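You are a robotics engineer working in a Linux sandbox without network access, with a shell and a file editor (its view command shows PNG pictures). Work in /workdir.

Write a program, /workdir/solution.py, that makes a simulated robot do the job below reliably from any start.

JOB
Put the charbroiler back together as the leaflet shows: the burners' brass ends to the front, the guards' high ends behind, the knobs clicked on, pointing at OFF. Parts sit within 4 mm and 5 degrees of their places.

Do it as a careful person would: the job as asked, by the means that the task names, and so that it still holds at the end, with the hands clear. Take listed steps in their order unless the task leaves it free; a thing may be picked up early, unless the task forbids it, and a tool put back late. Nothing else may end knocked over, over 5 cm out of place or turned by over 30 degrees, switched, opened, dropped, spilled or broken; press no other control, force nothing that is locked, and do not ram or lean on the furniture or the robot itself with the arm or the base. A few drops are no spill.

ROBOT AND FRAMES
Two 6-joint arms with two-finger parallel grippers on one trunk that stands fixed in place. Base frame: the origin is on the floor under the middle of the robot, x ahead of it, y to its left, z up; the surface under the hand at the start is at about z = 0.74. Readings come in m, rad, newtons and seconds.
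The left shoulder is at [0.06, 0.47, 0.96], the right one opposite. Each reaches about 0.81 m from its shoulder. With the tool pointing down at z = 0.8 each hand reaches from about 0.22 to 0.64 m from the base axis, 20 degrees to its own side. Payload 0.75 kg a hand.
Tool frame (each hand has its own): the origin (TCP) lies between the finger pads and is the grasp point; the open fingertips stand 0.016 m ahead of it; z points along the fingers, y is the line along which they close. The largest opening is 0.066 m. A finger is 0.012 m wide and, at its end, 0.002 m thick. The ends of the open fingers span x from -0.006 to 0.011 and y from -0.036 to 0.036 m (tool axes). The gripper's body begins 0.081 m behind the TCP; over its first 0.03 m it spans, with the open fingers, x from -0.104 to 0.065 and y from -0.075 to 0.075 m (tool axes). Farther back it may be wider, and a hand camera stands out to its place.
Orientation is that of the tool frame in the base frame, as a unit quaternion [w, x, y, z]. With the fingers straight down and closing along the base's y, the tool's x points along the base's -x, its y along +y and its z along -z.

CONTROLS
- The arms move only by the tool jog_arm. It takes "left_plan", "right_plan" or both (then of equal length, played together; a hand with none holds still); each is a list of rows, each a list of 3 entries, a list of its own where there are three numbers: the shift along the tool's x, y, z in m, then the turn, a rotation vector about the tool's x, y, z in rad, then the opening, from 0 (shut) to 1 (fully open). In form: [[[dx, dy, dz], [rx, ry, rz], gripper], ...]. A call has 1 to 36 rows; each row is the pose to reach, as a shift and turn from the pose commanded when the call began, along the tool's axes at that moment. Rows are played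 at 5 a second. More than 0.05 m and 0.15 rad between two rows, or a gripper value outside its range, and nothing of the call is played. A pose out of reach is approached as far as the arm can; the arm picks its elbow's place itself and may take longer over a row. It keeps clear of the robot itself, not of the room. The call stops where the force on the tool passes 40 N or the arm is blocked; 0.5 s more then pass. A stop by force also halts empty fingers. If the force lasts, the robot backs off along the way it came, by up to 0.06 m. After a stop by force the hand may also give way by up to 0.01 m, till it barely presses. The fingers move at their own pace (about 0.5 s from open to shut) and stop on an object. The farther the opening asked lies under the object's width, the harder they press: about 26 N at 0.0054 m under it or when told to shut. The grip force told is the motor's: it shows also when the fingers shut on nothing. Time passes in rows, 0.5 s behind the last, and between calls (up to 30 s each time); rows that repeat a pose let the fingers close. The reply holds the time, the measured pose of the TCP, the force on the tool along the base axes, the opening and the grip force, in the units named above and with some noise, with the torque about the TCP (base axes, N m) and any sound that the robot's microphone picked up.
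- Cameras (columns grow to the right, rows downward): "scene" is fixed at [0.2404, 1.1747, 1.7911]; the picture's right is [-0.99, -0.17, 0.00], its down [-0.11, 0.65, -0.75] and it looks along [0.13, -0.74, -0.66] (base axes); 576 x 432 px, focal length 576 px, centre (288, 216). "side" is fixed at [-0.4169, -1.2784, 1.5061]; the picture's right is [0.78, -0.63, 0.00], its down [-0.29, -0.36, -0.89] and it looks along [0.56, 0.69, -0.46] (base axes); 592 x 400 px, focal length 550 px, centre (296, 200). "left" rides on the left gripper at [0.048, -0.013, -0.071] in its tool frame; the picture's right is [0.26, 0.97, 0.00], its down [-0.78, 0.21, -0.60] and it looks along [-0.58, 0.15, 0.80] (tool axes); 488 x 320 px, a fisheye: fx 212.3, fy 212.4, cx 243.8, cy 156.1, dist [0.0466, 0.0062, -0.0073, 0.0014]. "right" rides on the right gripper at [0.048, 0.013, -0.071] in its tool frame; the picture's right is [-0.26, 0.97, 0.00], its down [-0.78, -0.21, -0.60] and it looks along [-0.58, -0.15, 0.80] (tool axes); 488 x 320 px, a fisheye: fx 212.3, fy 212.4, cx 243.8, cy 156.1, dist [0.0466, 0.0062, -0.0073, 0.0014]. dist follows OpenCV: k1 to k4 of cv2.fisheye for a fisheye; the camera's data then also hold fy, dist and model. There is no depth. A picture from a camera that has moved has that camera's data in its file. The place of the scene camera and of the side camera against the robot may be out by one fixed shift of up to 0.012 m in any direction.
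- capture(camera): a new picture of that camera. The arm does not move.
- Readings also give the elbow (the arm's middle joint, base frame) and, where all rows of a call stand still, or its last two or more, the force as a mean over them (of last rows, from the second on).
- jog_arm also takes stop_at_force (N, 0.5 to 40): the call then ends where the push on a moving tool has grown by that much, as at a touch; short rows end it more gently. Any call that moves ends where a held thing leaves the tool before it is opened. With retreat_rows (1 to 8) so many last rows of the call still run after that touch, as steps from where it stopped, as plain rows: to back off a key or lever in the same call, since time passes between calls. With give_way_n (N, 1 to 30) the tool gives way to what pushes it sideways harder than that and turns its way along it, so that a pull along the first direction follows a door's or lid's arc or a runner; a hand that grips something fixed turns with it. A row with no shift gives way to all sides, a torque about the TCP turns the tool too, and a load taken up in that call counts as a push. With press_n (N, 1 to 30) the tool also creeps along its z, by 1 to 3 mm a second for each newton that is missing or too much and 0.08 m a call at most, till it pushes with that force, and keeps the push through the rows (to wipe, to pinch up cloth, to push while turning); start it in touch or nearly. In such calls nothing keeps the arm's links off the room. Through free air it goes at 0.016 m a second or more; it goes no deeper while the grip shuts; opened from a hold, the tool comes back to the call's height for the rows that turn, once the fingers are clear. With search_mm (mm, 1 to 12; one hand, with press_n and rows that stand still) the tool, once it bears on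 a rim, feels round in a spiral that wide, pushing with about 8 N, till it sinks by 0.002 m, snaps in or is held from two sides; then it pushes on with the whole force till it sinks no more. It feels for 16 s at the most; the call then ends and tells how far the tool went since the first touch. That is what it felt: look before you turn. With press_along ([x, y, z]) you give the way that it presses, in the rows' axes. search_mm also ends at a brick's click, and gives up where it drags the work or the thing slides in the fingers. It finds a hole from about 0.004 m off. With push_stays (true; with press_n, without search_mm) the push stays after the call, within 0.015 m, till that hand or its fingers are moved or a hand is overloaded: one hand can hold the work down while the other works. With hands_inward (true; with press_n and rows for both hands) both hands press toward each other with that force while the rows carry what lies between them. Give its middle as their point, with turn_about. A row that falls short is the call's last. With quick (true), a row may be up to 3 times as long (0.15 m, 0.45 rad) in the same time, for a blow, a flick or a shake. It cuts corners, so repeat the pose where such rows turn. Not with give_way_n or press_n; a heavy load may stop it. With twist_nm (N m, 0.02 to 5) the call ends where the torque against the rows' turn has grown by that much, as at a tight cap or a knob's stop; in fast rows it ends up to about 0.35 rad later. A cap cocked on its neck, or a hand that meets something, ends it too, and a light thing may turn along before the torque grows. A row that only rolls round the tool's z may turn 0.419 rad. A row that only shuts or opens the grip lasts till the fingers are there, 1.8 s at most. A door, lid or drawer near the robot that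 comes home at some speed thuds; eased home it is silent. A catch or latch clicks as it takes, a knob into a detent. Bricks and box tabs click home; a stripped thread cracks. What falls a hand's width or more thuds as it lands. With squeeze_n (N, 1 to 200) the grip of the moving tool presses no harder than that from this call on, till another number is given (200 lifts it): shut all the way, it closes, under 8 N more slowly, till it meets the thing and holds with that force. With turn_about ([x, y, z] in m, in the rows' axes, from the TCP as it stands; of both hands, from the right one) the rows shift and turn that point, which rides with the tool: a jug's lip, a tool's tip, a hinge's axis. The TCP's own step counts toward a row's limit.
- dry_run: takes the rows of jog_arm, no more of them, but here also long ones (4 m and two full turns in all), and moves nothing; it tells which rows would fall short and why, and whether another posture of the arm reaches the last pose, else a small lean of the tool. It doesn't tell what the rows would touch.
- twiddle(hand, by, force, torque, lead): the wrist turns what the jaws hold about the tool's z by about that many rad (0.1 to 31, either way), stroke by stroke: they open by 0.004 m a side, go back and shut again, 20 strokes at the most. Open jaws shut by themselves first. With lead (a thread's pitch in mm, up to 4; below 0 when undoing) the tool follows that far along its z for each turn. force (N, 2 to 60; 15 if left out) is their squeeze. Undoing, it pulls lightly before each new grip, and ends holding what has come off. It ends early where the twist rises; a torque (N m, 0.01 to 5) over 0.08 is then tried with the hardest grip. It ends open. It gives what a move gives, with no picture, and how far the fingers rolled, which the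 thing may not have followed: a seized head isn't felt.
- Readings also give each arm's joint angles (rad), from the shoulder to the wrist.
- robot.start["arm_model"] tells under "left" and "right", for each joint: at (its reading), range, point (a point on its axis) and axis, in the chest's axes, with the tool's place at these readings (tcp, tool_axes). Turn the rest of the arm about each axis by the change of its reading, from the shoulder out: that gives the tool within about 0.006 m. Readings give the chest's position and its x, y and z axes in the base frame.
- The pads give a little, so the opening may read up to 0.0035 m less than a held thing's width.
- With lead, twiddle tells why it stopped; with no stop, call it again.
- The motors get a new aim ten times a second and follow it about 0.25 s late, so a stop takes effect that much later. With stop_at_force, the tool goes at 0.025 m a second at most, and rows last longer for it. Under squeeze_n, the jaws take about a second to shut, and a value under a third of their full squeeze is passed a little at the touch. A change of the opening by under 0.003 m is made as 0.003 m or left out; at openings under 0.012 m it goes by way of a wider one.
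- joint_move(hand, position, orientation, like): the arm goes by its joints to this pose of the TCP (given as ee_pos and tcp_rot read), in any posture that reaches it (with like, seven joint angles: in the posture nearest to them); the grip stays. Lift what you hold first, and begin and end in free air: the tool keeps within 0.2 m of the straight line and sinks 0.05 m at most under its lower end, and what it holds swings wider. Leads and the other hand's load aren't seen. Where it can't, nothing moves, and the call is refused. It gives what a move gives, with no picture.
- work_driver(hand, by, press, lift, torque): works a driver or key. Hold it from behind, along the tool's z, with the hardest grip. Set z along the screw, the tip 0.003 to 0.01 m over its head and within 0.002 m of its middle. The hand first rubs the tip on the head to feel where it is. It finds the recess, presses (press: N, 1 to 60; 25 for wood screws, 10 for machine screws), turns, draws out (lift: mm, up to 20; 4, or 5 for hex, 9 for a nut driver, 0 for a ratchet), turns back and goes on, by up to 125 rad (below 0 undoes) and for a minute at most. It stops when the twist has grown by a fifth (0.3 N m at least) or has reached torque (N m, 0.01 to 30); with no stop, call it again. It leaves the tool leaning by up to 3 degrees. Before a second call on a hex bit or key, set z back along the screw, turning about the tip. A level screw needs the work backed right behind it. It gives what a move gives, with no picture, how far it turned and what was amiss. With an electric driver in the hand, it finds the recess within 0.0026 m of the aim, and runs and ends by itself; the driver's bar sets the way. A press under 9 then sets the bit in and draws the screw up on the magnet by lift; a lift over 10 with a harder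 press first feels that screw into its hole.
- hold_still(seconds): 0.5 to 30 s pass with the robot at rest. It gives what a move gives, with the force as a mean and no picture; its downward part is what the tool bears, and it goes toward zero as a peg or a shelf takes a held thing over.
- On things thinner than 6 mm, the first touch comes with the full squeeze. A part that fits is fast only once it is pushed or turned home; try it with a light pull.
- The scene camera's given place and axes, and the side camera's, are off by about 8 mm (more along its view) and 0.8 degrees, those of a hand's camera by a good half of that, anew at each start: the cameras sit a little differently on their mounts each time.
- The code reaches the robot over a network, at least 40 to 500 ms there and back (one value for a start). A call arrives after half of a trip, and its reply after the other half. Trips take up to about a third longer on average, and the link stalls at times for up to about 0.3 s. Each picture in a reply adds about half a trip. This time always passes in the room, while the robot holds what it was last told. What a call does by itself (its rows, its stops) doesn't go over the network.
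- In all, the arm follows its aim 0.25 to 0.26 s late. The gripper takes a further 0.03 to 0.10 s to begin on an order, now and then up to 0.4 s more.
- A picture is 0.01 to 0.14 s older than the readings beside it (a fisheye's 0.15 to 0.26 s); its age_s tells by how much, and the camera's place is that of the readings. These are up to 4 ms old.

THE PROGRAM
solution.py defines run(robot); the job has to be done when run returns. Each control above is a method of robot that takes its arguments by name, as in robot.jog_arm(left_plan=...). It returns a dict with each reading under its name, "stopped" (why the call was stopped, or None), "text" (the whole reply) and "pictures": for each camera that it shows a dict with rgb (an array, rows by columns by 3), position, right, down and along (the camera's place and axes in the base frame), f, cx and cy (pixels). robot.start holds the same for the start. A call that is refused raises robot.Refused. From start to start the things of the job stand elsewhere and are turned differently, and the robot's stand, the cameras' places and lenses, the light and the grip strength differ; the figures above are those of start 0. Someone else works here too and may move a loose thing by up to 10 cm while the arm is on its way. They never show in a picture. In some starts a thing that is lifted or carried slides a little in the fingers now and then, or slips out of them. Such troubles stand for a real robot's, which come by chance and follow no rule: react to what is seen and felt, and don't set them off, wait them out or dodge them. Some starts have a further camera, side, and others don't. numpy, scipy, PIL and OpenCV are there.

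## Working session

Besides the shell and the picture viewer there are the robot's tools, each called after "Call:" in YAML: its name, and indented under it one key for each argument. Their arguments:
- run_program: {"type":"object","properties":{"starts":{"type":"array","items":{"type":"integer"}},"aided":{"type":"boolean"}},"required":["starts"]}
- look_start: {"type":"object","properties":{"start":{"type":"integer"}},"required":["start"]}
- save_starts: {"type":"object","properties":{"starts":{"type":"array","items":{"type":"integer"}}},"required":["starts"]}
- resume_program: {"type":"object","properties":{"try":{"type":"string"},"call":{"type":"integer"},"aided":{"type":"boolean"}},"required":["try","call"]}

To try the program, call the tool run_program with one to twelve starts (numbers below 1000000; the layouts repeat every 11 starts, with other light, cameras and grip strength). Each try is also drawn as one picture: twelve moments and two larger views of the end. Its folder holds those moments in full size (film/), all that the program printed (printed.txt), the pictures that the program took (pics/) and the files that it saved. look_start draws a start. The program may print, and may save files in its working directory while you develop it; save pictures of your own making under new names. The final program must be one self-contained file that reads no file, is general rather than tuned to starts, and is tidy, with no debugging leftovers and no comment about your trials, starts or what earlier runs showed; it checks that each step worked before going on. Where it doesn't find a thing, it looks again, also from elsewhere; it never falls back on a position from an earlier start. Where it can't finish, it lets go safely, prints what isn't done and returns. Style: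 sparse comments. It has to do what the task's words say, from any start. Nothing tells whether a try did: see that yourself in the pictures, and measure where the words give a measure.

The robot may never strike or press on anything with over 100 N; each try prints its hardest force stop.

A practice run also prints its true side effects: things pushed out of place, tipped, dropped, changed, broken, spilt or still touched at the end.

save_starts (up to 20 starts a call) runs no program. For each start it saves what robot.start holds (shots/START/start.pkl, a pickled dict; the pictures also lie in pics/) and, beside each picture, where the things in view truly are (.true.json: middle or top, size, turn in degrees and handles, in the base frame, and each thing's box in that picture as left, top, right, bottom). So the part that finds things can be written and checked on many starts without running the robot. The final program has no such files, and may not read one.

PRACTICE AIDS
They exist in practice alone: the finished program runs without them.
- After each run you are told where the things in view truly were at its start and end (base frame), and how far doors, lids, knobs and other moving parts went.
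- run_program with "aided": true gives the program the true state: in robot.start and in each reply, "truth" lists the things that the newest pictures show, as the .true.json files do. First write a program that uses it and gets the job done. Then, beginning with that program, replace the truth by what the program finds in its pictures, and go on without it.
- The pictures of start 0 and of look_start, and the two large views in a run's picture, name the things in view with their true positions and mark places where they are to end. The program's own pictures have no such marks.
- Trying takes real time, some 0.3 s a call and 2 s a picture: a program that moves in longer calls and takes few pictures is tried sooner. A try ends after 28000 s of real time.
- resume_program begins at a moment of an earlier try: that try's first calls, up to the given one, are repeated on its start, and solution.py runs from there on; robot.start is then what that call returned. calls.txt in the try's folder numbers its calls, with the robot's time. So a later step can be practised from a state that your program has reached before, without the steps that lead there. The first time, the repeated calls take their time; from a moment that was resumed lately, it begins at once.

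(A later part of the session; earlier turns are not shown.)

```bash
cd /workdir && cat src/e_arm.py && cat t61.py && cat dev/dbg.py && cat rs.sh
```

```text
# ---------------------------------------------------------------- the arms

UPPER_ARM, ELBOW_SET, FOREARM, HAND = 0.3059, 0.196, 0.3, 0.1997
LOWEST = np.array([-2.0, -1.1, ELBOW_SET + 0.3, -2.8, 0.26, -2.85])
HIGHEST = np.array([2.0, 1.265, 2.8, 2.8, 2.05, 2.85])
FAST, SLOW = 32 * MM, 5 * MM
CAMERA_MOUNT = {'left': frame((0.048, -0.0128, -0.071), rot((-0.5433, -0.4199, 1.2654))),
                'right': frame((0.048, 0.0128, -0.0702), rot((-0.4481, -0.5832, 1.7606)))}


def chain(q):
    """Tool pose from the shoulder, the elbow and wrist, and the tool's twist per joint."""
    turned = rz(q[0])
    fore = turned @ ry(q[1] + q[2])
    rolled = fore @ rz(q[3])
    R = rolled @ ry(q[4]) @ rz(q[5])
    elbow = turned @ ry(q[1] + ELBOW_SET)[:, 2] * UPPER_ARM
    wrist = elbow + fore[:, 2] * FOREARM
    axes = np.array([(0, 0, 1), turned[:, 1], turned[:, 1], fore[:, 2], rolled[:, 1], R[:, 2]])
    return frame(wrist + R[:, 2] * HAND, R), np.array([elbow, wrist]), axes


def jacobian(q):
    T, (elbow, wrist), axes = chain(q)
    levers = T[:3, 3] - np.array([0 * elbow, 0 * elbow, elbow, wrist, wrist, wrist])
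    return np.c_[np.cross(axes, levers) @ T[:3, :3], axes @ T[:3, :3]].T


def unchain(T):
    """Joint angles for tool poses from the shoulder; beyond reach the elbow comes out straight."""
    x, y, z = np.moveaxis(T[..., :3, 3] - T[..., :3, 2] * HAND, -1, 0)
    pan, r = np.arctan2(y, x), np.hypot(x, y)
    bend = np.arccos(np.clip((r * r + z * z - UPPER_ARM ** 2 - FOREARM ** 2) / (2 * UPPER_ARM * FOREARM), -1, 1))
    lift = np.arctan2(r, z) - np.arctan2(FOREARM * np.sin(bend), UPPER_ARM + FOREARM * np.cos(bend))
    c, s, cf, sf = np.cos(pan), np.sin(pan), np.cos(lift + bend), np.sin(lift + bend)
    rows = np.array([[c * cf, s * cf, -sf], [-s, c, 0 * c], [c * sf, s * sf, cf]])
    W = np.moveaxis(rows, (0, 1), (-2, -1)) @ T[..., :3, :3]
    return np.stack([pan, lift - ELBOW_SET, bend + ELBOW_SET, np.arctan2(W[..., 1, 2], W[..., 0, 2]),
                     np.arccos(np.clip(W[..., 2, 2], -1, 1)), np.arctan2(W[..., 2, 1], -W[..., 2, 0])], -1)


def allowed(q, slack=0.0):
    return ((q > LOWEST - slack) & (q < HIGHEST + slack)).all(-1)


def way_out(tool):
    """The steepest way that keeps the fingers on their own sides of a part; level, if one finger is under it."""
    return unit(UP - tool[:3, 1] * tool[2, 1] if abs(tool[2, 1]) < 0.9 else tool[:3, 2] * (-1, -1, 0))


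def effort(q, weight):
    """How far the shoulder must trail its command in order to rise with a load."""
    fore = q[..., 1] + q[..., 2]
    wrist = UPPER_ARM * np.sin(q[..., 1] + ELBOW_SET) + FOREARM * np.sin(fore)
    hand = HAND * (np.sin(fore) * np.cos(q[..., 4]) + np.cos(fore) * np.cos(q[..., 3]) * np.sin(q[..., 4]))
    return 0.0428 + 0.09 * (wrist - 0.45) + 0.0091 * weight * (wrist + hand)


def with_shoulder(q, angle, height):
    """The posture with the shoulder at a given angle, the wrist at a height above its own and the hand's bearing kept."""
    T, (_, wrist), _ = chain(q)
    drop = wrist[2] + height - UPPER_ARM * np.cos(angle + ELBOW_SET)
    elbow = max(np.arccos(np.clip(drop / FOREARM, -1, 1)) - angle, LOWEST[2] - 0.05)
    wrist = chain(np.r_[q[0], angle, elbow, q[3:]])[1][1]
    return unchain(frame(wrist + HAND * T[:3, 2], T[:3, :3]))


class Play:
    """How far the joints rest from their command: sag, and friction against the last motion."""
    JERK = np.array([1.2, 2, 2.7, 3, 3, 3]) * 1e-3

    def __init__(self):
        self.values = 1e-3 * np.array([[0, 0, 0, 2.3, 0, 0], [23, 60, 6.6, 19.4, 29, 2.5], [5, 0, 4, 7, 0, 1],
                                       [0, 0, 20, 3, 0, 0], [0, 0, 20, 4, 0, 0], [0, 0, 0, 3, 0, 0]])
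        doubt = 1e-3 * np.array([[2, 3, 0, 1, 2, 0], [6, 15, 1, 3, 8, 0.7], [8, 15, 3, 2, 4, 2],
                                 [3, 3, 15, 1, 1, 0], [6, 6, 15, 1, 1, 0], [3, 3, 0, 1, 1, 0]])
        self.cov = np.array([np.diag(d ** 2) for d in doubt])
        self.side, self.weight = np.zeros(6), 0.0

    def terms(self, q, side):
        far = UPPER_ARM * np.sin(q[1] + ELBOW_SET) + FOREARM * np.sin(q[1] + q[2]) - 0.45
        load = -self.weight * chain(q)[0][2, :3] @ jacobian(q)[:3]
        return np.c_[np.ones(6), np.full(6, far), load, -side, -side * far, -side * np.abs(load)]

    def offset(self, q, side):
        return (self.terms(q, side) * self.values).sum(1)

    def unsettle(self, milliradians):
        """Lets the sag drift, and the friction a little."""
        self.cov[:, 0, 0] += np.square(1e-3 * np.asarray(milliradians))
        self.cov[:, 3, 3] += np.square(0.25e-3 * np.asarray(milliradians))

    def learn(self, q, command, sliding):
        h = self.terms(q, self.side)
        gain = np.einsum('jab,jb->ja', self.cov, h) * sliding[:, None]
        stretched = np.array([0, 1, 2, 0, 1, 0]) * 1.2e-3 / max(q[2] - ELBOW_SET, 0.2)
        total = (gain * h).sum(1) + (0.8 * self.JERK) ** 2 + stretched ** 2
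        self.values += gain * ((q - command - (h * self.values).sum(1)) / total)[:, None]
        self.cov -= gain[:, :, None] * gain[:, None] / total[:, None, None]


class Halted(Exception):
    """A step did not go as planned."""


class Stuck(Halted):
    """A part cannot be found or taken."""


class Lost(Halted):
    """A part is not where it was thought to be."""

    def __init__(self, part, how):
        super().__init__(f'a {part.kind.name} {how}')
        self.part = part


class Arm:
    """One arm. q holds joint readings; tool and camera give where these truly put the hand."""
    DOUBT = np.r_[25 * MM, 25 * MM, 5 * MM, np.array([0.4, 0.4, 2, 0.8, 0.8, 2.5, 2.5, 2.5]) * DEG,
                  np.full(3, 1.2 * MM), np.full(3, 0.2 * DEG)]
    SCATTER = spread(0.6, 0.17)
    SUBSETS = np.array(list(itertools.product((False, True), repeat=6)))

    def __init__(self, robot, hand):
        self.robot, self.hand = robot, hand
        self.side = 1 if hand == 'left' else -1
        self.shoulder = np.array([0.06, 0.47 * self.side, 0.96])
        self.mount = CAMERA_MOUNT[hand]
        self.forget()
        self.play, self.stall = Play(), 0.071
        self.hold(None)
        self.read(robot.start)
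        self.grip, self.command, self.adrift = 1.0, self.reading, True

    def read(self, reply):
        value = lambda name: np.array(reply[f'{self.hand}_{name}'], float)
        turn = Rotation.from_quat(np.roll(value('tcp_rot'), -1)).as_matrix()
        self.reading, self.angles = frame(value('ee_pos') - self.shoulder, turn), value('joint angles')
        q = self.angles[[0, 1, 3, 4, 5, 6]] * (-self.side, 1, 1, -self.side, 1, -self.side)
        J, miss = jacobian(q)[:3], (inv(chain(q)[0]) @ self.reading)[:3, 3]
        self.q = q + J.T @ np.linalg.solve(J @ J.T + 0.1 * np.eye(3), miss)
        self.opening = float(value('gripper_width'))
        if self.part:
            self.part.pose = self.tool() @ self.held

    # where the hand truly is

    def forget(self):
        self.errors, self.cov, self.sights = np.zeros(17), np.diag(self.DOUBT ** 2), []
        self.local = np.zeros(6)

    def base(self, errors):
        return frame(self.shoulder + errors[:3], rot((errors[3], errors[4], 0)))

    def modelled(self, q, errors):
        return self.base(errors) @ chain(q + errors[5:11])[0] @ self.mount @ twist(errors[11:])

    def slopes(self, q, errors):
        camera = self.modelled(q, errors)
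        from_base = adjoint(inv(camera) @ self.base(errors))[:, :5]
        return np.c_[from_base, adjoint(inv(self.mount)) @ jacobian(q + errors[5:11]), np.eye(6)]

    def camera(self, q=None):
        return self.modelled(self.q if q is None else q, self.errors) @ twist(self.local)

    def tool(self, q=None):
        return self.camera(q) @ inv(self.mount)

    def joints(self, tools):
        end = self.mount @ twist(self.errors[11:]) @ twist(self.local) @ inv(self.mount)
        return unchain(inv(self.base(self.errors)) @ tools @ inv(end)) - self.errors[5:11]

    def forearm(self, q):
        elbow, wrist = carry(self.base(self.errors), chain(q + self.errors[5:11])[1])
        return np.linspace(elbow, wrist, 9)

    def camera_cov(self):
        H = self.slopes(self.q, self.errors)
        return H @ self.cov @ H.T + self.SCATTER

    def calibrate(self, camera, info):
        """Takes in where a picture of the body has shown the camera to be."""
        noise = np.linalg.inv(info + np.linalg.inv(spread(100, 30)))
        self.sights.append((self.q, camera, np.linalg.inv(noise + self.SCATTER)))
        for _ in range(3 if len(self.sights) < 4 else 1):
            H, g = np.diag(self.DOUBT ** -2), -self.errors / self.DOUBT ** 2
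            for q, seen, weight in self.sights:
                miss, J = untwist(inv(self.modelled(q, self.errors)) @ seen), self.slopes(q, self.errors)
                trust = 1 / (1 + miss @ weight @ miss / 25) if len(self.sights) > 3 else 1
                H, g = H + trust * J.T @ weight @ J, g + trust * J.T @ weight @ miss
            self.cov = np.linalg.inv(H)
            self.errors = self.errors + self.cov @ g
        self.local = 0.8 * self.SCATTER @ weight @ untwist(inv(self.modelled(self.q, self.errors)) @ camera)

    def hold(self, part, held=None, width=None):
        self.part, self.held, self.taken, self.width, self.load_support = part, held, held, width, 0.6
        self.pivot = part and PADS @ frame(R=ry(np.arctan2(-held[0, 2], -held[2, 2])))
        self.play.weight = part.kind.weight if part else 0.0
        self.play.unsettle([0, 3, 3, 1, 2, 0])

    def slip(self):
        """How the load has moved since it was taken: about the pads, with z down."""
        return untwist(inv(self.pivot) @ self.held @ inv(self.taken) @ self.pivot)

    def slipped(self, slip):
        return self.pivot @ twist(slip) @ inv(self.pivot) @ self.taken

    def wrenched(self):
        """Whether something turns the load so hard that it pries the fingers apart."""
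        return self.opening > self.width + 2.5 * MM

    # moving

    def can_lift(self, q):
        """Far out, the shoulder can hold and lower a heavy part but not raise it."""
        return effort(q, self.play.weight) < self.stall

    def rest_command(self):
        self.play.side = np.zeros(6)
        return chain(np.clip(self.q - self.play.offset(self.q, self.play.side), LOWEST, HIGHEST))[0]

    def anchor(self):
        """In free air, makes the commanded pose known again."""
        if self.adrift:
            goal = self.rest_command()
            turn = np.roll(Rotation.from_matrix(goal[:3, :3]).as_quat(), 1)
            try:
                reply = self.robot.joint_move(hand=self.hand, position=(goal[:3, 3] + self.shoulder).tolist(),
                                              orientation=turn.tolist(), like=self.angles.tolist())
            except self.robot.Refused:
                return
            self.read(reply)
            self.command, self.adrift = goal, bool(reply['stopped'])
            self.play.unsettle([3, 8, 8, 3, 3, 3])

    def send(self, poses, **options):
        steps = [untwist(inv(self.command) @ T).tolist() for T in poses]
        reply = self.robot.jog_arm(**{self.hand + '_plan': [[s[:3], s[3:], self.grip] for s in steps]}, **options)
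        self.command = poses[-1]
        self.read(reply)
        pressing = 'press_n' in options
        short = not pressing and any(words in reply['text'] for words in ('out of reach', "robot's body", 'short by'))
        if reply['stopped'] or short or pressing:
            self.command, self.adrift = self.rest_command(), True
            self.play.unsettle([5, 15, 10, 5, 5, 5])
        if self.part and ('left the tool' in str(reply['stopped']) or self.opening < max(self.width - 6 * MM, MM)):
            raise Lost(self.part, 'slipped out of the fingers')
        if short or reply['stopped'] and not pressing:
            raise Halted(f'the {self.hand} arm ' + ('was stopped' if reply['stopped'] else 'fell short'))
        return reply

    def set_fingers(self, opening):
        self.grip = float(np.clip(opening / FULL_OPENING, 0, 1))
        self.send([self.command] * 3)

    @staticmethod
    def stride(a, b):
        """Length of a move, with turns counted as the way of a point 0.31 m out."""
        twists = np.array([jacobian(q) @ (b - a) for q in (a, (a + b) / 2, b)])
        return max(norm(twists[:, :3], axis=1).max(), 0.31 * norm(twists[:, 3:], axis=1).max(), 0.2 * np.abs(b - a).max())

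    def move(self, path, pace=FAST, touching=False):
        """Takes the joints through the given angles. A joint that is to rest gets a command in the middle of its play."""
        play, rows, travel = self.play, [], 0.0
        last, q = unchain(self.command), self.q
        for goal in path:
            start, step, side = q, goal - q, np.sign(goal - q)
            eased = last + 0.8 * (play.offset(q, play.side) - play.offset(q, 0 * side))
            pace_here = pace if min(q[2], goal[2]) > ELBOW_SET + 0.6 else min(pace, FAST / 2)
            parts = int(np.ceil(self.stride(q, goal) / pace_here - 0.1)) or 1
            for share in np.arange(0 if pace < FAST and (side != play.side)[:3].any() else 1, parts + 1) / parts:
                q = start + step * share
                command = np.where(side == 0, eased, q - play.offset(q, side))
                command[2] = max(command[2], ELBOW_SET + 0.2)
                count = int(self.stride(last, command) / (40 * MM if pace == FAST else 8 * MM)) + 1
                rows += [chain(last + (command - last) * k / count)[0] for k in range(1, count + 1)]
                last = command
            play.side, travel = side, travel + norm(step)
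        play.unsettle(np.array([0.6, 1.5, 1.5, 0.8, 1.2, 0.7]) * (0.7 + 2.5 * min(travel, 1.5)))
        self.local = self.local * np.exp(-travel ** 2)
        rows.append(rows[-1])
        for first in range(0, len(rows), 36):
            self.send(rows[first:first + 36])
        if self.part and not self.adrift and side[1] < 0 and self.q[1] - q[1] > 0.012 and self.q[1] - last[1] > 0.082:
            self.stall = min(self.stall, effort(self.q, play.weight) - 0.002)
        elif pace < FAST:
            done = (self.q - start) * side
            play.learn(self.q, last, done > np.maximum(0.7 * np.abs(step), 2e-3) if touching else (side != 0) & (done > -2e-3))

    def heave(self):
        """Tries the shoulder alone where it may be too weak to rise; a rise of the whole arm would then end in a dip."""
        if self.part and self.can_lift(self.q) and effort(self.q, self.play.weight) > self.stall - 0.008:
            self.move([self.q - (0, 0.035, 0, 0, 0, 0)], SLOW)
            if not self.can_lift(self.q):
                raise Halted(f'the {self.hand} arm cannot lift a {self.part.kind.name} here')

    def rise(self, height, tool=None):
        """Takes the hand up from a pose, as steeply as it can reach."""
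        tool = self.tool() if tool is None else tool
        ways = (unit((1 - share) * way_out(tool) - share * tool[:3, 2]) for share in (0, 0.25, 0.5, 0.75, 1))
< truncated lines 304-305 >
...reep(next((goal for goal in goals if allowed(self.joints(goal), 0.05)), tool), touching=True)

    def trimmed(self, goal, point, upright):
        """Joint angles toward a tool pose; a joint stays put where moving it would do more harm than good."""
        wanted = self.joints(goal)
        if not allowed(wanted, 0.08):
            raise Halted(f'the {self.hand} arm cannot reach')
        step = wanted - self.q
        A = np.array([1, 1, upright, 0.04, 0.04, 0.1])[:, None] * adjoint(inv(frame(point)) @ goal) @ jacobian(wanted)
        best, least, strong = self.q, np.inf, self.can_lift(self.q)
        for moving in self.SUBSETS:
            B = A[:, moving]
            change = np.zeros(6)
            change[moving] = step[moving] + np.linalg.solve(B.T @ B + 4e-4 * np.eye(moving.sum()), B.T @ A @ (step * ~moving))
            jerk = self.play.JERK * np.where(change * self.play.side > 0, 0.8, 1.0) * moving
            cost = norm(A @ (change - step)) ** 2 + norm(A * jerk) ** 2 + 4e-4 * norm(change - step) ** 2
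            if cost < least and (strong or change[1] >= 0):
                best, least = self.q + change, cost
        return best

    def creep(self, goal, point=None, upright=1.0, tolerance=np.inf, touching=False):
        """A short exact move that brings a point of the hand or its load to where the goal has it."""
        point = goal[:3, 3] if point is None else point
        for _ in range(4):
            q = self.trimmed(goal, point, upright)
            if (q == self.q).all():
                return
            self.move([q], SLOW, touching)
            miss = untwist(inv(frame(point)) @ self.tool() @ inv(goal) @ frame(point))
            if norm(miss * (1, 1, upright / 2, 0.02, 0.02, 0.1)) < tolerance:
                return
# replay a search for a lost part: t61.py RUN N_TROUBLE N_LAST
exec(open('t19.py').read().split("if __name__=='__main__':")[0])
np.set_printoptions(precision=1,suppress=True,linewidth=200)
KN={'tube burner':'burner','flame radiant':'radiant','cast iron grate':'grate','splash guard':'guard','grease trough':'trough','gas knob':'knob'}
def setup(run,n,last):
    B,S=restore(run,'trouble',0,n); lost=B.parts[S['lost']]
    for a in B.arms: a.hold(None)
    if 'rested' in S: lost.rested=S['rested'][S['lost']]
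    D=[d for d in pickle.load(open('runs/%s/dump.pkl'%run,'rb')) if n<d['n']<=last]; views=[]
    for d in D:
        v=View.__new__(View); v.pic,v.camera,v.cov=Picture(d['raw']),d['camera'],d['cov']; v.n=d['n']
        for P in fingers_at(d['opening']): v.pic.hide(carry(inv(d['mount']),P),3)
        views.append(v)
    tr={}
    for d in D:
        for t in d['truth'] or []:
            if KN.get(t['name'])==lost.kind.name: tr[tuple(np.round(t['centre'],2))]=(carry(inv(d['W']),np.array(t['centre'])),t['yaw'])
    known=[carry(p.pose,(p.kind.shape.low+p.kind.shape.high)/2) for p in B.parts if p is not lost and p.kind is lost.kind]
    tr=[t for t in tr.values() if all(norm(t[0]-k)>.012 for k in known)]
    lost.pose=B.settled(lost); B.parts.remove(lost)
    return B,lost,views,tr
def mid(kind,T): return carry(T,(kind.shape.low+kind.shape.high)/2)
if __name__=='__main__':
    B,lost,views,tr=setup(sys.argv[1],int(sys.argv[2]),int(sys.argv[3])); print('true',[(t[0]/MM,t[1]) for t in tr],'lost',mid(lost.kind,lost.pose)/MM,yaw_of(lost.pose)/DEG)
    R=[]; o=Bench.try_pose
    def tp(b,kind,guess,view,views):
        s,T=o(b,kind,guess,view,views); p=Part(kind,T,False)
        R.append((s,view.n,mid(kind,guess)/MM,yaw_of(guess)/DEG,mid(kind,T)/MM,np.r_[yaw_of(T),T[2,0],T[2,1]]/DEG,b.rests(p),b.support(p,views,spread(1.5,.8))[0])); return s,T
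    Bench.try_pose=tp
    os_=Bench.support; TS=[]
    def st(b,*a,**k):
        def sup(b,part,views,doubt):
            r=os_(b,part,views,doubt); TS.append((round(r[0],2),part.kind.name,(r[1][:2,3]/MM).round())); return r
        Bench.support=sup; ost(b,*a,**k); Bench.support=os_
    ost=Bench.search_table; Bench.search_table=st
    n=len(B.parts); t=time.time(); B.search_near(views,lost,float(os.environ.get('NEED',.45))); print('%.0fs'%(time.time()-t),[(mid(p.kind,p.pose)/MM,p.level) for p in B.parts[n:]])
    for r in sorted(R,key=lambda r:-r[-1])[:8]: print('%.2f'%r[0],*r[1:3],'%.0f ->'%r[3],*r[4:7],'%.2f'%r[7])
    print('table',sorted(TS,key=lambda r:-r[0])[:4])


# ======== development hooks
import pickle, time, traceback
np.set_printoptions(precision=1, suppress=True, linewidth=200)
KNAME = {'tube burner': 'burner', 'flame radiant': 'radiant', 'cast iron grate': 'grate', 'splash guard': 'guard', 'grease trough': 'trough', 'gas knob': 'knob'}
class Spy:
    def __init__(s, robot): s.r, s.start, s.Refused, s.n, s.truth, s.last, s.t = robot, robot.start, robot.Refused, 0, robot.start.get('truth'), robot.start, 0
    def __getattr__(s, name):
        def call(**kw):
            s.n += 1
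            r = getattr(s.r, name)(**kw)
            if name == 'capture': s.truth, s.raw = r.get('truth'), r['pictures'][kw['camera']]
            else:
                s.last, s.t = r, r.get('time_s', s.t)
                extra = [l for l in r['text'].split('\n') if any(w in l.lower() for w in ('sound', 'heard', 'click', 'thud', 'reach', 'short', 'left the', 'slid'))]
                if r.get('stopped') or extra or 'press_n' in kw and name == 'jog_arm': log('!!', name, r.get('stopped'), ' / '.join(l for l in r['text'].split('\n') if not l.startswith(('left_', 'right_', 'chest', 'time_s')))[:330])
            return r
        return call
SPY = None; W = np.eye(4); DUMP = []; JOB = None
def log(*a): print('%4d' % SPY.n, *a, flush=True, file=OUT)
def true_poses():
    return [(KNAME[t['name']], flat(t['centre'][0], t['centre'][1], (t['yaw'] + (0 if t['name'] == 'grease trough' else 90)) * DEG, t['foot_top_z'][0]), t) for t in SPY.truth or [] if t['name'] in KNAME]
def versus(part):
    c = [(norm((inv(W) @ T)[:3, 3] - part.pose[:3, 3]), inv(W) @ T, t) for k, T, t in true_poses() if k == part.kind.name]
    if not c: return ''
    d, T, t = min(c, key=lambda x: x[0])
    if d > .06: return 'true: none near'
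    T = min((T @ u for u in part.kind.turns), key=lambda U: norm(U - part.pose))
    mid = carry(part.pose, (part.kind.shape.low + part.kind.shape.high) / 2)
    e = (np.r_[T[:2, 3], t['centre'][2]] - mid) @ rz(yaw_of(part.pose))
    return 'true-mine %s yaw %.1f' % (e / MM, wrap(yaw_of(T) - yaw_of(part.pose)) / DEG)
def desc(s):
    G = s.grasp; rel = inv(s.spot.pose) @ s.pose
    return '%s p%.0f r%.0f o%.0f w%.0f t%.0f z%.0f op%.1f h%.0f' % (s.arm.hand[0], np.arcsin(G[2, 0]) / DEG, np.arcsin(G[2, 1]) / DEG, carry(G, FINGERTIP - (0, 0, .004))[0] / MM, s.width / MM, np.arcsin(rel[2, 1]) / DEG, rel[2, 3] / MM, (s.opening - s.width) / 2 / MM, s.hover / MM)
def hook(cls, name):
    def deco(f):
        old = getattr(cls, name); setattr(cls, name, lambda *a, **k: f(old, *a, **k))
    return deco
def tw(T): d = untwist(T); return np.r_[d[:3] / MM, d[3:] / DEG]
FITS = []
@hook(Fit, '__init__')
def _(old, s, pic, shape, guess, cov, *a, **k):
    old(s, pic, shape, guess, cov, *a, **k); FITS.append((shape, s, guess)); del FITS[:-30]
@hook(Job, 'survey')
def _(old, job):
    global W, JOB
    JOB = job; old(job); b = job.bench
    log('survey', {k.name: b.missing(k) for k in KINDS if b.missing(k)}, 'body', b.body[:2, 3] / MM, '%.2f' % (yaw_of(b.body) / DEG), 'cpu %.0f' % time.process_time())
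    tr = [(KNAME[t['name']], np.array(t['centre'][:2])) for t in SPY.start.get('truth') or [] if t['name'] in KNAME]
    if tr:
        pairs = [(p.pose[:2, 3], min((c for k, c in tr if k == p.kind.name), key=lambda c: norm(c - p.pose[:2, 3]), default=np.zeros(2))) for p in b.parts]
        A, B = map(np.array, zip(*[(a, c) for a, c in pairs if norm(a - c) < .04] or pairs))
        a, c = A - A.mean(0), B - B.mean(0); yaw = np.arctan2((a[:, 0] * c[:, 1] - a[:, 1] * c[:, 0]).sum(), (a * c).sum())
        W = frame(np.r_[B.mean(0) - rz(yaw)[:2, :2] @ A.mean(0), 0], rz(yaw))
        log('W', tw(W), 'rms %.1f' % (np.sqrt(((A @ W[:2, :2].T + W[:2, 3] - B) ** 2).mean()) / MM), 'true body', (W @ b.body)[:2, 3] / MM, '%.2f' % (yaw_of(W @ b.body) / DEG))
TARGET = None
@hook(Bench, 'look')
def _(old, b, arm, *a, **k):
    before, held = arm.tool(), arm.held; del FITS[:]
    v = old(b, arm, *a, **k)
    f = [f for s, f, g in FITS if s is BODY]
    txt = 'look ' + ('body n%d s%.2f' % (f[-1].count, f[-1].support) if f else '') + ' dtool %s' % tw(inv(before) @ arm.tool())
    if arm.part:
        f = [f for s, f, g in FITS if s is arm.part.kind.shape]
        if f: txt += ' | load s%.2f/%d d%s' % (arm.load_support, len(f), tw(inv(PADS) @ arm.held @ inv(held) @ PADS))
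        if TARGET is not None: m = arm.part.kind.misfit(arm.part.pose, TARGET) / MM; txt += ' | x%.1f y%.1f,%.1f z%.1f,%.1f' % (m[:, 0].mean(), *m[:, 1], *m[:, 2])
        txt += ' ' + versus(arm.part)
    log(txt)
    DUMP.append(dict(n=SPY.n, raw=SPY.raw, hand=arm.hand, q=arm.q, camera=v.camera, cov=v.cov, mount=arm.mount, opening=arm.opening, held=arm.held, load=b.parts.index(arm.part) if arm.part else None, body=b.body, parts=[(gname(p.kind), p.pose, p.seat) for p in b.parts], truth=SPY.truth, W=W))
    return v
@hook(Bench, 'measure')
def _(old, b, part, *a, **k):
    before = part.pose; del FITS[:]
    ok = old(b, part, *a, **k); f = max((f for s, f, g in FITS if s is part.kind.shape), key=lambda f: f.merit)
    log('measure', part.kind.name, bool(ok), 'n%d s%.2f' % (f.count, f.support), 'd', tw(inv(before) @ part.pose), versus(part)); return ok
@hook(Plan, '__init__')
def _(old, P, b, part, *a, **k):
    t = time.process_time(); old(P, b, part, *a, **k)
    log('PLAN', gname(part.kind), (part.pose[:3, 3] / MM).round(), 'cost %.1f %.1fs' % (P.cost, time.process_time() - t), 'seat', P.steps[-1].spot.seat if P.steps else None, ' | '.join(desc(s) for s in P.steps))
@hook(Job, 'put')
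def _(old, job, part, stance):
    global TARGET
    TARGET = stance.pose
    try: return old(job, part, stance)
    finally: TARGET = None
@hook(Arm, 'set_fingers')
def _(old, arm, w, *a, **k):
    before = arm.tool(); old(arm, w, *a, **k)
    if w == 0 or arm.part: log('fingers %.1f -> %.1f' % (w / MM, arm.opening / MM), 'F%.0f' % SPY.last[arm.hand + '_gripper_force'], 'moved', tw(inv(before) @ arm.tool()))
@hook(Arm, 'creep')
def _(old, arm, goal, point=None, *a, **k):
    old(arm, goal, point, *a, **k)
    p = goal[:3, 3] if point is None else point
    if VERBOSE: log('  creep err', (carry(arm.tool() @ inv(goal), p) - p) / MM, untwist(arm.tool() @ inv(goal))[3:] / DEG)
MOVES = []
@hook(Arm, 'move')
def _(old, arm, path, pace=FAST, touching=False):
    q0, c0, side = arm.q, unchain(arm.command), arm.play.side
    try: old(arm, path, pace, touching)
    except Halted: snap('halt', hand=arm.hand, q0=q0, path=path); raise
    MOVES.append(dict(n=SPY.n, t=SPY.t, hand=arm.hand, q0=q0, c0=c0, side0=side, side=arm.play.side, path=np.array(path), c=unchain(arm.command), q=arm.q, pace=pace, rest=0, free=not touching, load=arm.part and arm.part.kind.name, held=arm.held, force=SPY.last[arm.hand + '_wrist_force']))
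@hook(Rake, '__init__')
def _(old, r, b, part, berth):
    old(r, b, part, berth); log('RAKE', part.kind.name, (tw(inv(r.places[0]) @ r.places[-1])[[0, 1, 5]], r.opening, r.gripping, 'roll %.0f' % (np.arcsin(r.tools[0][2, 1]) / DEG)) if r.tools else None, [round(np.arccos(-T[2, 2]) / DEG) for T in r.tools])
def gname(k): return k.name + ("" if k.upright is k else str(k.upright.fallen.index(k)))
GUISES = {gname(g): g for k in KINDS for g in [k] + k.fallen}
def snap(why, **more):
    b = JOB.bench
    arms = [{k: v for k, v in a.__dict__.items() if k not in ('robot', 'play', 'part', 'sights')} for a in b.arms]
    SNAPS.append(dict(n=SPY.n, why=why, body=b.body, far=b.far, wide=b.wide, parts=[(gname(p.kind), p.pose, p.seat, p.level, p.home) for p in b.parts], arms=arms, loads=[b.parts.index(a.part) if a.part in b.parts else None for a in b.arms], more=[(copy.deepcopy(a.play.__dict__), list(a.sights)) for a in b.arms], rested=[p.rested for p in b.parts], **more))
SNAPS = []
old_route = find_route
def find_route(bench, arm, goal, *a, **k):
    t = time.process_time()
    try: r = old_route(bench, arm, goal, *a, **k)
    except Halted: snap('route', hand=arm.hand, goal=goal); raise
    if time.process_time() - t > 3: log('slow route %.1f' % (time.process_time() - t))
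    return r
@hook(Job, 'recover')
def _(old, job, trouble):
    log('TROUBLE', trouble); snap('trouble', lost=job.bench.parts.index(trouble.part) if isinstance(trouble, Lost) else None); old(job, trouble)
@hook(Job, 'sits')
def _(old, job, part, arm):
    wanted = part.pose; ok = old(job, part, arm)
    log('SITS' if ok else 'MISSEATED', part.kind.name, tw(inv(wanted) @ part.pose), versus(part)); return ok
@hook(Job, 'advance')
def _(old, job, kind):
    snap('advance'); old(job, kind)
@hook(Bench, 'search_table')
def _(old, b, *a, **k):
    n = len(b.parts); old(b, *a, **k)
    log('search', len(b.parts) - n, 'found; missing', {k.name: b.missing(k) for k in KINDS if b.missing(k)}, [(p.kind.name, (p.pose[:2, 3] / MM).round(), versus(p)) for p in b.parts[n:]] if n else '')
@hook(Bench, 'measure_across')
def _(old, b, arm, view):
    held = arm.held; del FITS[:]; old(b, arm, view); f = FITS[-1][1]
    m = arm.part.kind.misfit(arm.part.pose, TARGET) / MM
    log('across n%d s%.2f' % (f.count, f.support), 'd', tw(inv(PADS) @ arm.held @ inv(held) @ PADS), '| x%.1f y%.1f,%.1f z%.1f,%.1f' % (m[:, 0].mean(), *m[:, 1], *m[:, 2]), versus(arm.part))
@hook(Bench, 'search_near')
def _(old, b, *a, **k):
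    n = len(b.parts); old(b, *a, **k)
    log('search near', [(gname(p.kind), (p.pose[:3, 3] / MM).round(), p.level, versus(p)) for p in b.parts[n:]])
@hook(Job, 'install')
def _(old, job, kind):
    return old(job, kind) if not ONLY or kind.name in ONLY else True
def report():
    if not JOB or JOB.bench.body is None: return
    b = JOB.bench
    print('seated', ''.join(str(sum(p.seat is not None for p in b.parts if p.kind is k)) for k in KINDS), 'calls', SPY.n, 'sim %.0f cpu %.0f' % (SPY.t, time.process_time()))
ONLY = ()
VERBOSE = True
main = run
def run(robot):
    global SPY
    SPY = Spy(robot)
    global OUT
    OUT = open('log.txt', 'w')
    try: main(SPY)
    except Exception: print(traceback.format_exc()[-600:]); log(traceback.format_exc())
    log('END sim %.0f s cpu %.0f s' % (SPY.t, time.process_time()))
    report(); pickle.dump(dict(snaps=SNAPS, start={k: v for k, v in robot.start.items() if k != 'pictures'}, W=W), open('snaps.pkl', 'wb'))
    pickle.dump(DUMP, open('dump.pkl', 'wb')); pickle.dump(MOVES, open('moves.pkl', 'wb'))
#!/bin/bash
# usage: rs.sh kinds_more run:call ...  -> debug build that resumes
k=$1; shift
{ cat dev/dbg.py; echo "KINDS_MORE = $k"; echo -n "RESUME = ["; for a in "$@"; do echo -n "('${a%%:*}', ${a##*:}), "; done; echo "]"; cat dev/resume.py; [ -f dev/extra.py ] && cat dev/extra.py; } > dev/_r.py
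./build.sh dev/_r.py
```

```bash
cd /workdir && cat t67.py | head -40 && timeout 200 python3 t67.py 2>&1 | tail -40
```

```text
exec(open('t19.py').read().split("if __name__=='__main__':")[0])
import glob,re
np.set_printoptions(precision=0,suppress=True,linewidth=200)
for f in sorted(glob.glob('runs/0[34][0-9]_start*/log.txt')):
    run=f.split('/')[1]
    if run<'033': continue
    L=open(f).read().split('\n')
    try: S=pickle.load(open('runs/%s/snaps.pkl'%run,'rb'))['snaps']
    except Exception: continue
    for i,l in enumerate(L):
        m=re.match(r' *(\d+) TROUBLE a (\w+) slipped out',l)
        if not m: continue
        n=int(m[1]); s=[s for s in S if s['why']=='trouble' and s['n']==n]
        if not s: continue
        s=s[0]; p=s['parts'][s['lost']]; r=s['rested'][s['lost']] if 'rested' in s else p[4] if p[4] is not None else p[1]
        row=re.search(r'row (\d+)',' '.join(L[i-2:i]))
        after=[x for x in L[i+1:] if 'search near' in x or 'END' in x]
        res=next((x for x in after if 'search near [(' in x),after[-1]) if 'search near [(' in ' '.join(after[:2]) else 'NOT FOUND'
        res=re.sub(r"\s+"," ",res); res=re.sub(r".*array|true-mine|'|\)\]","",res)
        print(run[:3],run[9:],n,m[2],'row',row and row[1],'at',p[1][:3,3]/MM,'up %.0f away %.0f'%((p[1]-r)[2,3]/MM,norm((p[1]-r)[:2,3])/MM),'->',res[:62])
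035 59 192 burner row 9 at [437. 293. 790.] up 50 away 2 -> ([446., 294., 740.]), True,  [-1. 1.4 0. ] yaw -0.5
035 62 470 radiant row 5 at [553. 223. 924.] up 184 away 0 -> ([562., 225., 740.]), True,  [-0.7 0.5 -0.4] yaw 0.0
039 63 490 grate row 6 at [ 511. -304.  766.] up 26 away 6 -> ([ 509., -307., 740.]), True,  [0.8 0.6 0.2] yaw -0.4
039 63 739 guard row 5 at [526. 518. 775.] up 35 away 3 -> ([523., 517., 740.]), True,  [-1.1 -0.4 -0.1] yaw 0.1
041 71 725 guard row 6 at [314.  31. 855.] up 36 away 5 -> ([312., 27., 820.]), True,  [ 1.2 -1.5 0.4] yaw 0.4
042 75 86 burner row 1 at [251. 313. 759.] up 19 away 7 -> ([245., 314., 740.]), True,  [-1.4 -0.9 0. ] yaw 0.1
042 75 172 burner row 5 at [313.  28. 867.] up 127 away 294 -> NOT FOUND
044 82 625 grate row 7 at [ 454. -332.  792.] up 52 away 4 -> ([ 450., -332., 740.]), True,  [-0.1 -0.2 0.2] yaw -0.4
044 84 125 burner row 23 at [361. -84. 875.] up 135 away 322 -> ([375., -81., 820.]), True,  [-1.3 0.5 0.5] yaw 0.5
044 86 122 burner row 4 at [318.  27. 839.] up 19 away 7 -> ([311., 29., 820.]), True,  [0.4 0.2 0.5] yaw 0.4
045 84 17 guard row None at [465. 458. 755.] up 15 away 2 -> ([469., 411., 744.]), False,  [ -0.6 -11.6 -2. ] yaw -0.2
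046 84 16 guard row None at [462. 458. 752.] up 12 away 2 -> ([457., 515., 740.]), True,  [-0.2 -7. -5.1] yaw -179.6
047 82 18 guard row None at [460. 552. 755.] up 15 away 3 -> ([474., 612., 743.]), False,  [-0.6 -8.8 -8.2] yaw -0.7
047 82 70 guard row 7 at [483. 613. 781.] up 44 away 2 -> ([481., 607., 736.]), False,  [-1. -7.9 -1. ] yaw 179.8
048 90 313 radiant row 7 at [377. -21. 845.] up 26 away 3 -> ([378., -23., 820.]), True,  [ 0.5 -0.7 0. ] yaw 0.5
048 90 494 grate row 9 at [527.  -9. 946.] up 88 away 144 -> NOT FOUND
048 91 468 grate row 5 at [ 478. -339.  951.] up 211 away 4 -> ([ 484., -339., 740.]), True,  [-1. 0.9 0.2] yaw -0.5
048 93 191 burner row 24 at [213. 382. 860.] up 120 away 2 -> ([197., 311., 740.]), True,  [ 0.6 -0.3 0. ] yaw 175.3
048 94 253 radiant row 11 at [425. 265. 924.] up 184 away 65 -> ([345., 323., 740.]), True,  [-3.7 3.3 -1.4] yaw 0.0
048 94 323 radiant row 6 at [341. 326. 754.] up 14 away 2 -> ([333., 329., 740.]), True,  [-0.3 4.3 -1.4] yaw 0.1
048 97 497 grate row 7 at [ 443. -307.  953.] up 213 away 4 -> ([ 448., -310., 740.]), True,  [0.1 0.7 0.2] yaw 0.2
048 98 244 radiant row 5 at [481. 313. 777.] up 37 away 1 -> ([477., 313., 740.]), True,  [-1. -0. -0.4] yaw -0.1
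048 98 446 grate row 3 at [324. -47. 944.] up 125 away 6 -> ([317., -52., 820.]), True,  [-0.7 -0. 0.7] yaw -0.2
048 98 639 grate row 7 at [332.  13. 876.] up 56 away 7 -> ([328., 18., 820.]), True,  [-1.2 0.4 0.7] yaw 0.2
049 103 582 grate row 24 at [ 364. -372.  893.] up 153 away 99 -> ([ 380., -367., 740.]), True,  [-1.2 -0.1 0.2] yaw -0.3
049 104 523 grate row 10 at [325.  61. 887.] up 67 away 6 -> ([323., 64., 820.]), True,  [ 0.2 -1.1 0.7] yaw -0.0
049 105 214 radiant row 7 at [544. 298. 784.] up 44 away 0 -> ([547., 297., 740.]), True,  [-0. -0.1 -0.4] yaw 0.1
049 105 821 trough row 9 at [ 602. -603.  790.] up 50 away 2 -> ([ 596., -601., 740.]), True,  [ 1.1 -0.7 0. ] yaw -0.2
049 106 538 grate row 31 at [559. -37. 961.] up 221 away 415 -> NOT FOUND
049 108 244 radiant row 19 at [522. 183. 941.] up 201 away 166 -> ([506., 289., 755.]), False,  [ 1.2 -6.5 2.8] yaw -5.5
049 108 325 radiant row 7 at [513. 278. 775.] up 17 away 2 -> ([496., 266., 758.]), False,  [ 1.1 4.1 -1.8] yaw 5.6
```

```bash
cd /workdir && cat t18.py && cat t77.py && cat dev/resume.py
```

```text
# kinematic dry run of the whole job: python3 t18.py 2 3 ...
exec(open('t3.py').read().split("if __name__")[0])
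V=os.environ.get('V')
def move(a,path,pace=FAST,touching=False):
    a.q=np.array(path[-1]); a.command=chain(a.q)[0]
    if a.part: a.part.pose=a.tool()@a.held
Arm.move=move; Arm.anchor=lambda a:None; Arm.send=lambda a,*x,**k:{'text':'click','stopped':None}
PEND=[0]
def sf(a,w,*x): a.opening=w if w or not PEND[0] else PEND[0]-1*MM; a.grip=w/.066
Arm.set_fingers=sf
def creep(a,goal,*x,**k):
    q=a.joints(goal)
    if not allowed(q,.08): raise Halted('cannot reach')
    if q[1]<a.q[1] and not a.can_lift(a.q): q=a.trimmed(goal,goal[:3,3],1.0)
    move(a,[q])
Arm.creep=creep
Bench.look=lambda b,a:None; Bench.measure_across=lambda *a:None; Bench.measure=lambda *a,**k:True
ot=Job.take
def take(j,part,s):
    PEND[0]=s.width; ot(j,part,s); PEND[0]=0
Job.take=take
Job.press_on=lambda j,s:creep(s.arm,s.pose@inv(s.arm.held))
Job.square_up=lambda *a:None; Arm.wrenched=lambda a:False
viewpoints=lambda b,a,p:[a.q]
ST=dict()
oroute=find_route
FAILS=[]
def find_route(b,a,goal,*x,**k):
    t=time.time()
    try: r=oroute(b,a,goal,*x,**k)
    except Halted:
        print('  NO ROUTE',a.hand,a.part and a.part.kind.name,a.tool()[:3,3],a.tool(goal)[:3,3],'%.1fs'%(time.time()-t)); r=[goal]
    ST['route'].append(time.time()-t); return r
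op=Plan.__init__
def pi(P,b,part,*a,**k):
    t=time.time(); op(P,b,part,*a,**k); ST['plan'].append(time.time()-t)
    if not any(x.part for x in b.arms):
        ST['txt'].append('%s%.0f%s'%(part.kind.name[:2],P.cost,'R' if len(P.steps)>2 else ''))
        if V: print(part.kind.name,'%.2f %.2f'%tuple(part.pose[:2,3]),'cost %.1f %.1fs'%(P.cost,time.time()-t),P.steps[-1].spot.seat if P.steps else None,' | '.join(desc(s) for s in P.steps[:1]+P.steps[-1:]),len(P.steps))
Plan.__init__=pi
ofl=Stance.find_leeway
def fl(s,b):
    ofl(s,b)
    if V and s.spot.seat is not None: print('    leeway',np.round(np.array(s.leeway)/DEG,1))
Stance.find_leeway=fl
ork=Job.rake
def rk(j,part,r): ST['txt'].append('<%.0f%s%s>'%(norm((r.places[-1]-r.places[0])[:3,3])/MM,('S%.0f'%(np.arccos(-r.tools[0][2,2])/DEG) if differs(r.places[0],r.places[-1],999,2) else ('T%.0f' if abs((inv(r.places[0])@r.tools[0])[0,1])<.9 else 'B%.0f')%(np.arcsin(abs(r.tools[0][2,1]))/DEG)) if r.gripping else 'H%.0f'%(np.arccos(-r.tools[0][2,2])/DEG),'' if r.opening else 's')); ork(j,part,r)
Job.rake=rk
for n in map(int,sys.argv[1:]):
    J=Job.__new__(Job); J.bench=B=load(n); ST.update(route=[],plan=[],txt=[])
    for a in B.arms: move(a,[posture(a,*PARK)]); a.opening=.066
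    for kind in KINDS:
        if kind.name not in os.environ.get('K',kind.name) or not J.install(kind):
            if kind.name in os.environ.get('K',kind.name): ST['txt'].append('FAIL')
            for a in B.arms: a.hold(None); move(a,[posture(a,*PARK)])
            for p in J.loose(kind): p.seat=J.free_seats(kind)[0]; p.pose=B.body@kind.seats[p.seat]
    print(n,' '.join(ST['txt']),'| route %d %.0fs max %.1f plan %.0fs max %.1f'%(len(ST['route']),sum(ST['route']),max(ST['route']),sum(ST['plan']),max(ST['plan'])),flush=True)
exec(open('t19.py').read().split("if __name__=='__main__':")[0])
np.set_printoptions(precision=1,suppress=True,linewidth=200)
B,S=restore('049_start108','advance',0,511); p=next(p for p in B.parts if p.kind is RADIANT and p.seat is None)
for berth in (13,3,-3):
    t=time.time(); r=Rake(B,p,berth*MM); print(berth,r.need,r.tools and (r.places[-1][:2,3]/MM,r.opening,r.gripping,[round(np.arccos(-T[2,2])/DEG) for T in r.tools]),'%.1f'%(time.time()-t))
for n,run in ((538,'049_start106'),(494,'048_start90')):
    B,S=restore(run,'trouble',0,n); p=B.parts[S['lost']]; [a.hold(None) for a in B.arms]; p.pose=pickle.load(open('view/true_%s_%d.pkl'%(run,n),'rb')); p.level=False
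    J=Job.__new__(Job); J.bench=B
    for tilts in ((6,11),(6,11,17,24),(6,11,17,24,30)):
      GRATE.tilts=np.array(both_ways((0,)+tilts))*DEG
      for slack in (0,3):
        t=time.time(); P=Plan(B,p,J.free_seats(GRATE),slack*MM); print(run,tilts,slack,'%.1f %.1fs'%(P.cost,time.time()-t),[desc(s) for s in P.steps])


def main(robot):
    global JOB, W
    def when(run, n): return float([l.split()[1] for l in open('/workdir/runs/%s/calls.txt' % run) if l.split()[0] == str(n)][0])
    run, n = min(RESUME, key=lambda r: abs(when(*r) - robot.start['time_s']))
    D = pickle.load(open('/workdir/runs/%s/snaps.pkl' % run, 'rb')); ALL = pickle.load(open('/workdir/runs/%s/dump.pkl' % run, 'rb'))
    S = [s for s in D['snaps'] if s['n'] == n and s['why'] in ('advance', 'trouble')][0]; W = D['W']
    robot.start = dict(robot.start, pictures={h: next(d['raw'] for d in ALL if d['hand'] == h) for h in HANDS})
    job = JOB = Job(robot); B = job.bench; B.body, B.far, B.wide = S['body'], S['far'], S['wide']
    for name, T, seat, level, home in S['parts']:
        p = Part(GUISES[name], T); p.seat, p.level, p.home = seat, level, home; B.parts.append(p)
    for a, d, l, more in zip(B.arms, S['arms'], S['loads'], S.get('more', [None] * 2)):
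        a.__dict__.update(d); a.part = None if l is None else B.parts[l]
        if more: a.play.__dict__.update(more[0]); a.sights = more[1]
        else: a.sights = [(x['q'], x['camera'], np.linalg.inv(2 * a.SCATTER)) for x in ALL if x['hand'] == a.hand and x['n'] <= n]
        a.play.weight = a.part.kind.weight if a.part else 0
    for p, rested in zip(B.parts, S.get('rested', [])): p.rested = rested
    del ALL
    B.proven = [np.array([(B.far[s], s * (B.wide - .02), .75) for s in SIDES])]
    log('RESUME', run, n)
    if S.get('lost') is not None: job.attempt(job.recover, Lost(B.parts[S['lost']], 'lost'))
    for kind in [k for k in KINDS if job.free_seats(k)][:KINDS_MORE]:
        if not job.install(kind): break
```

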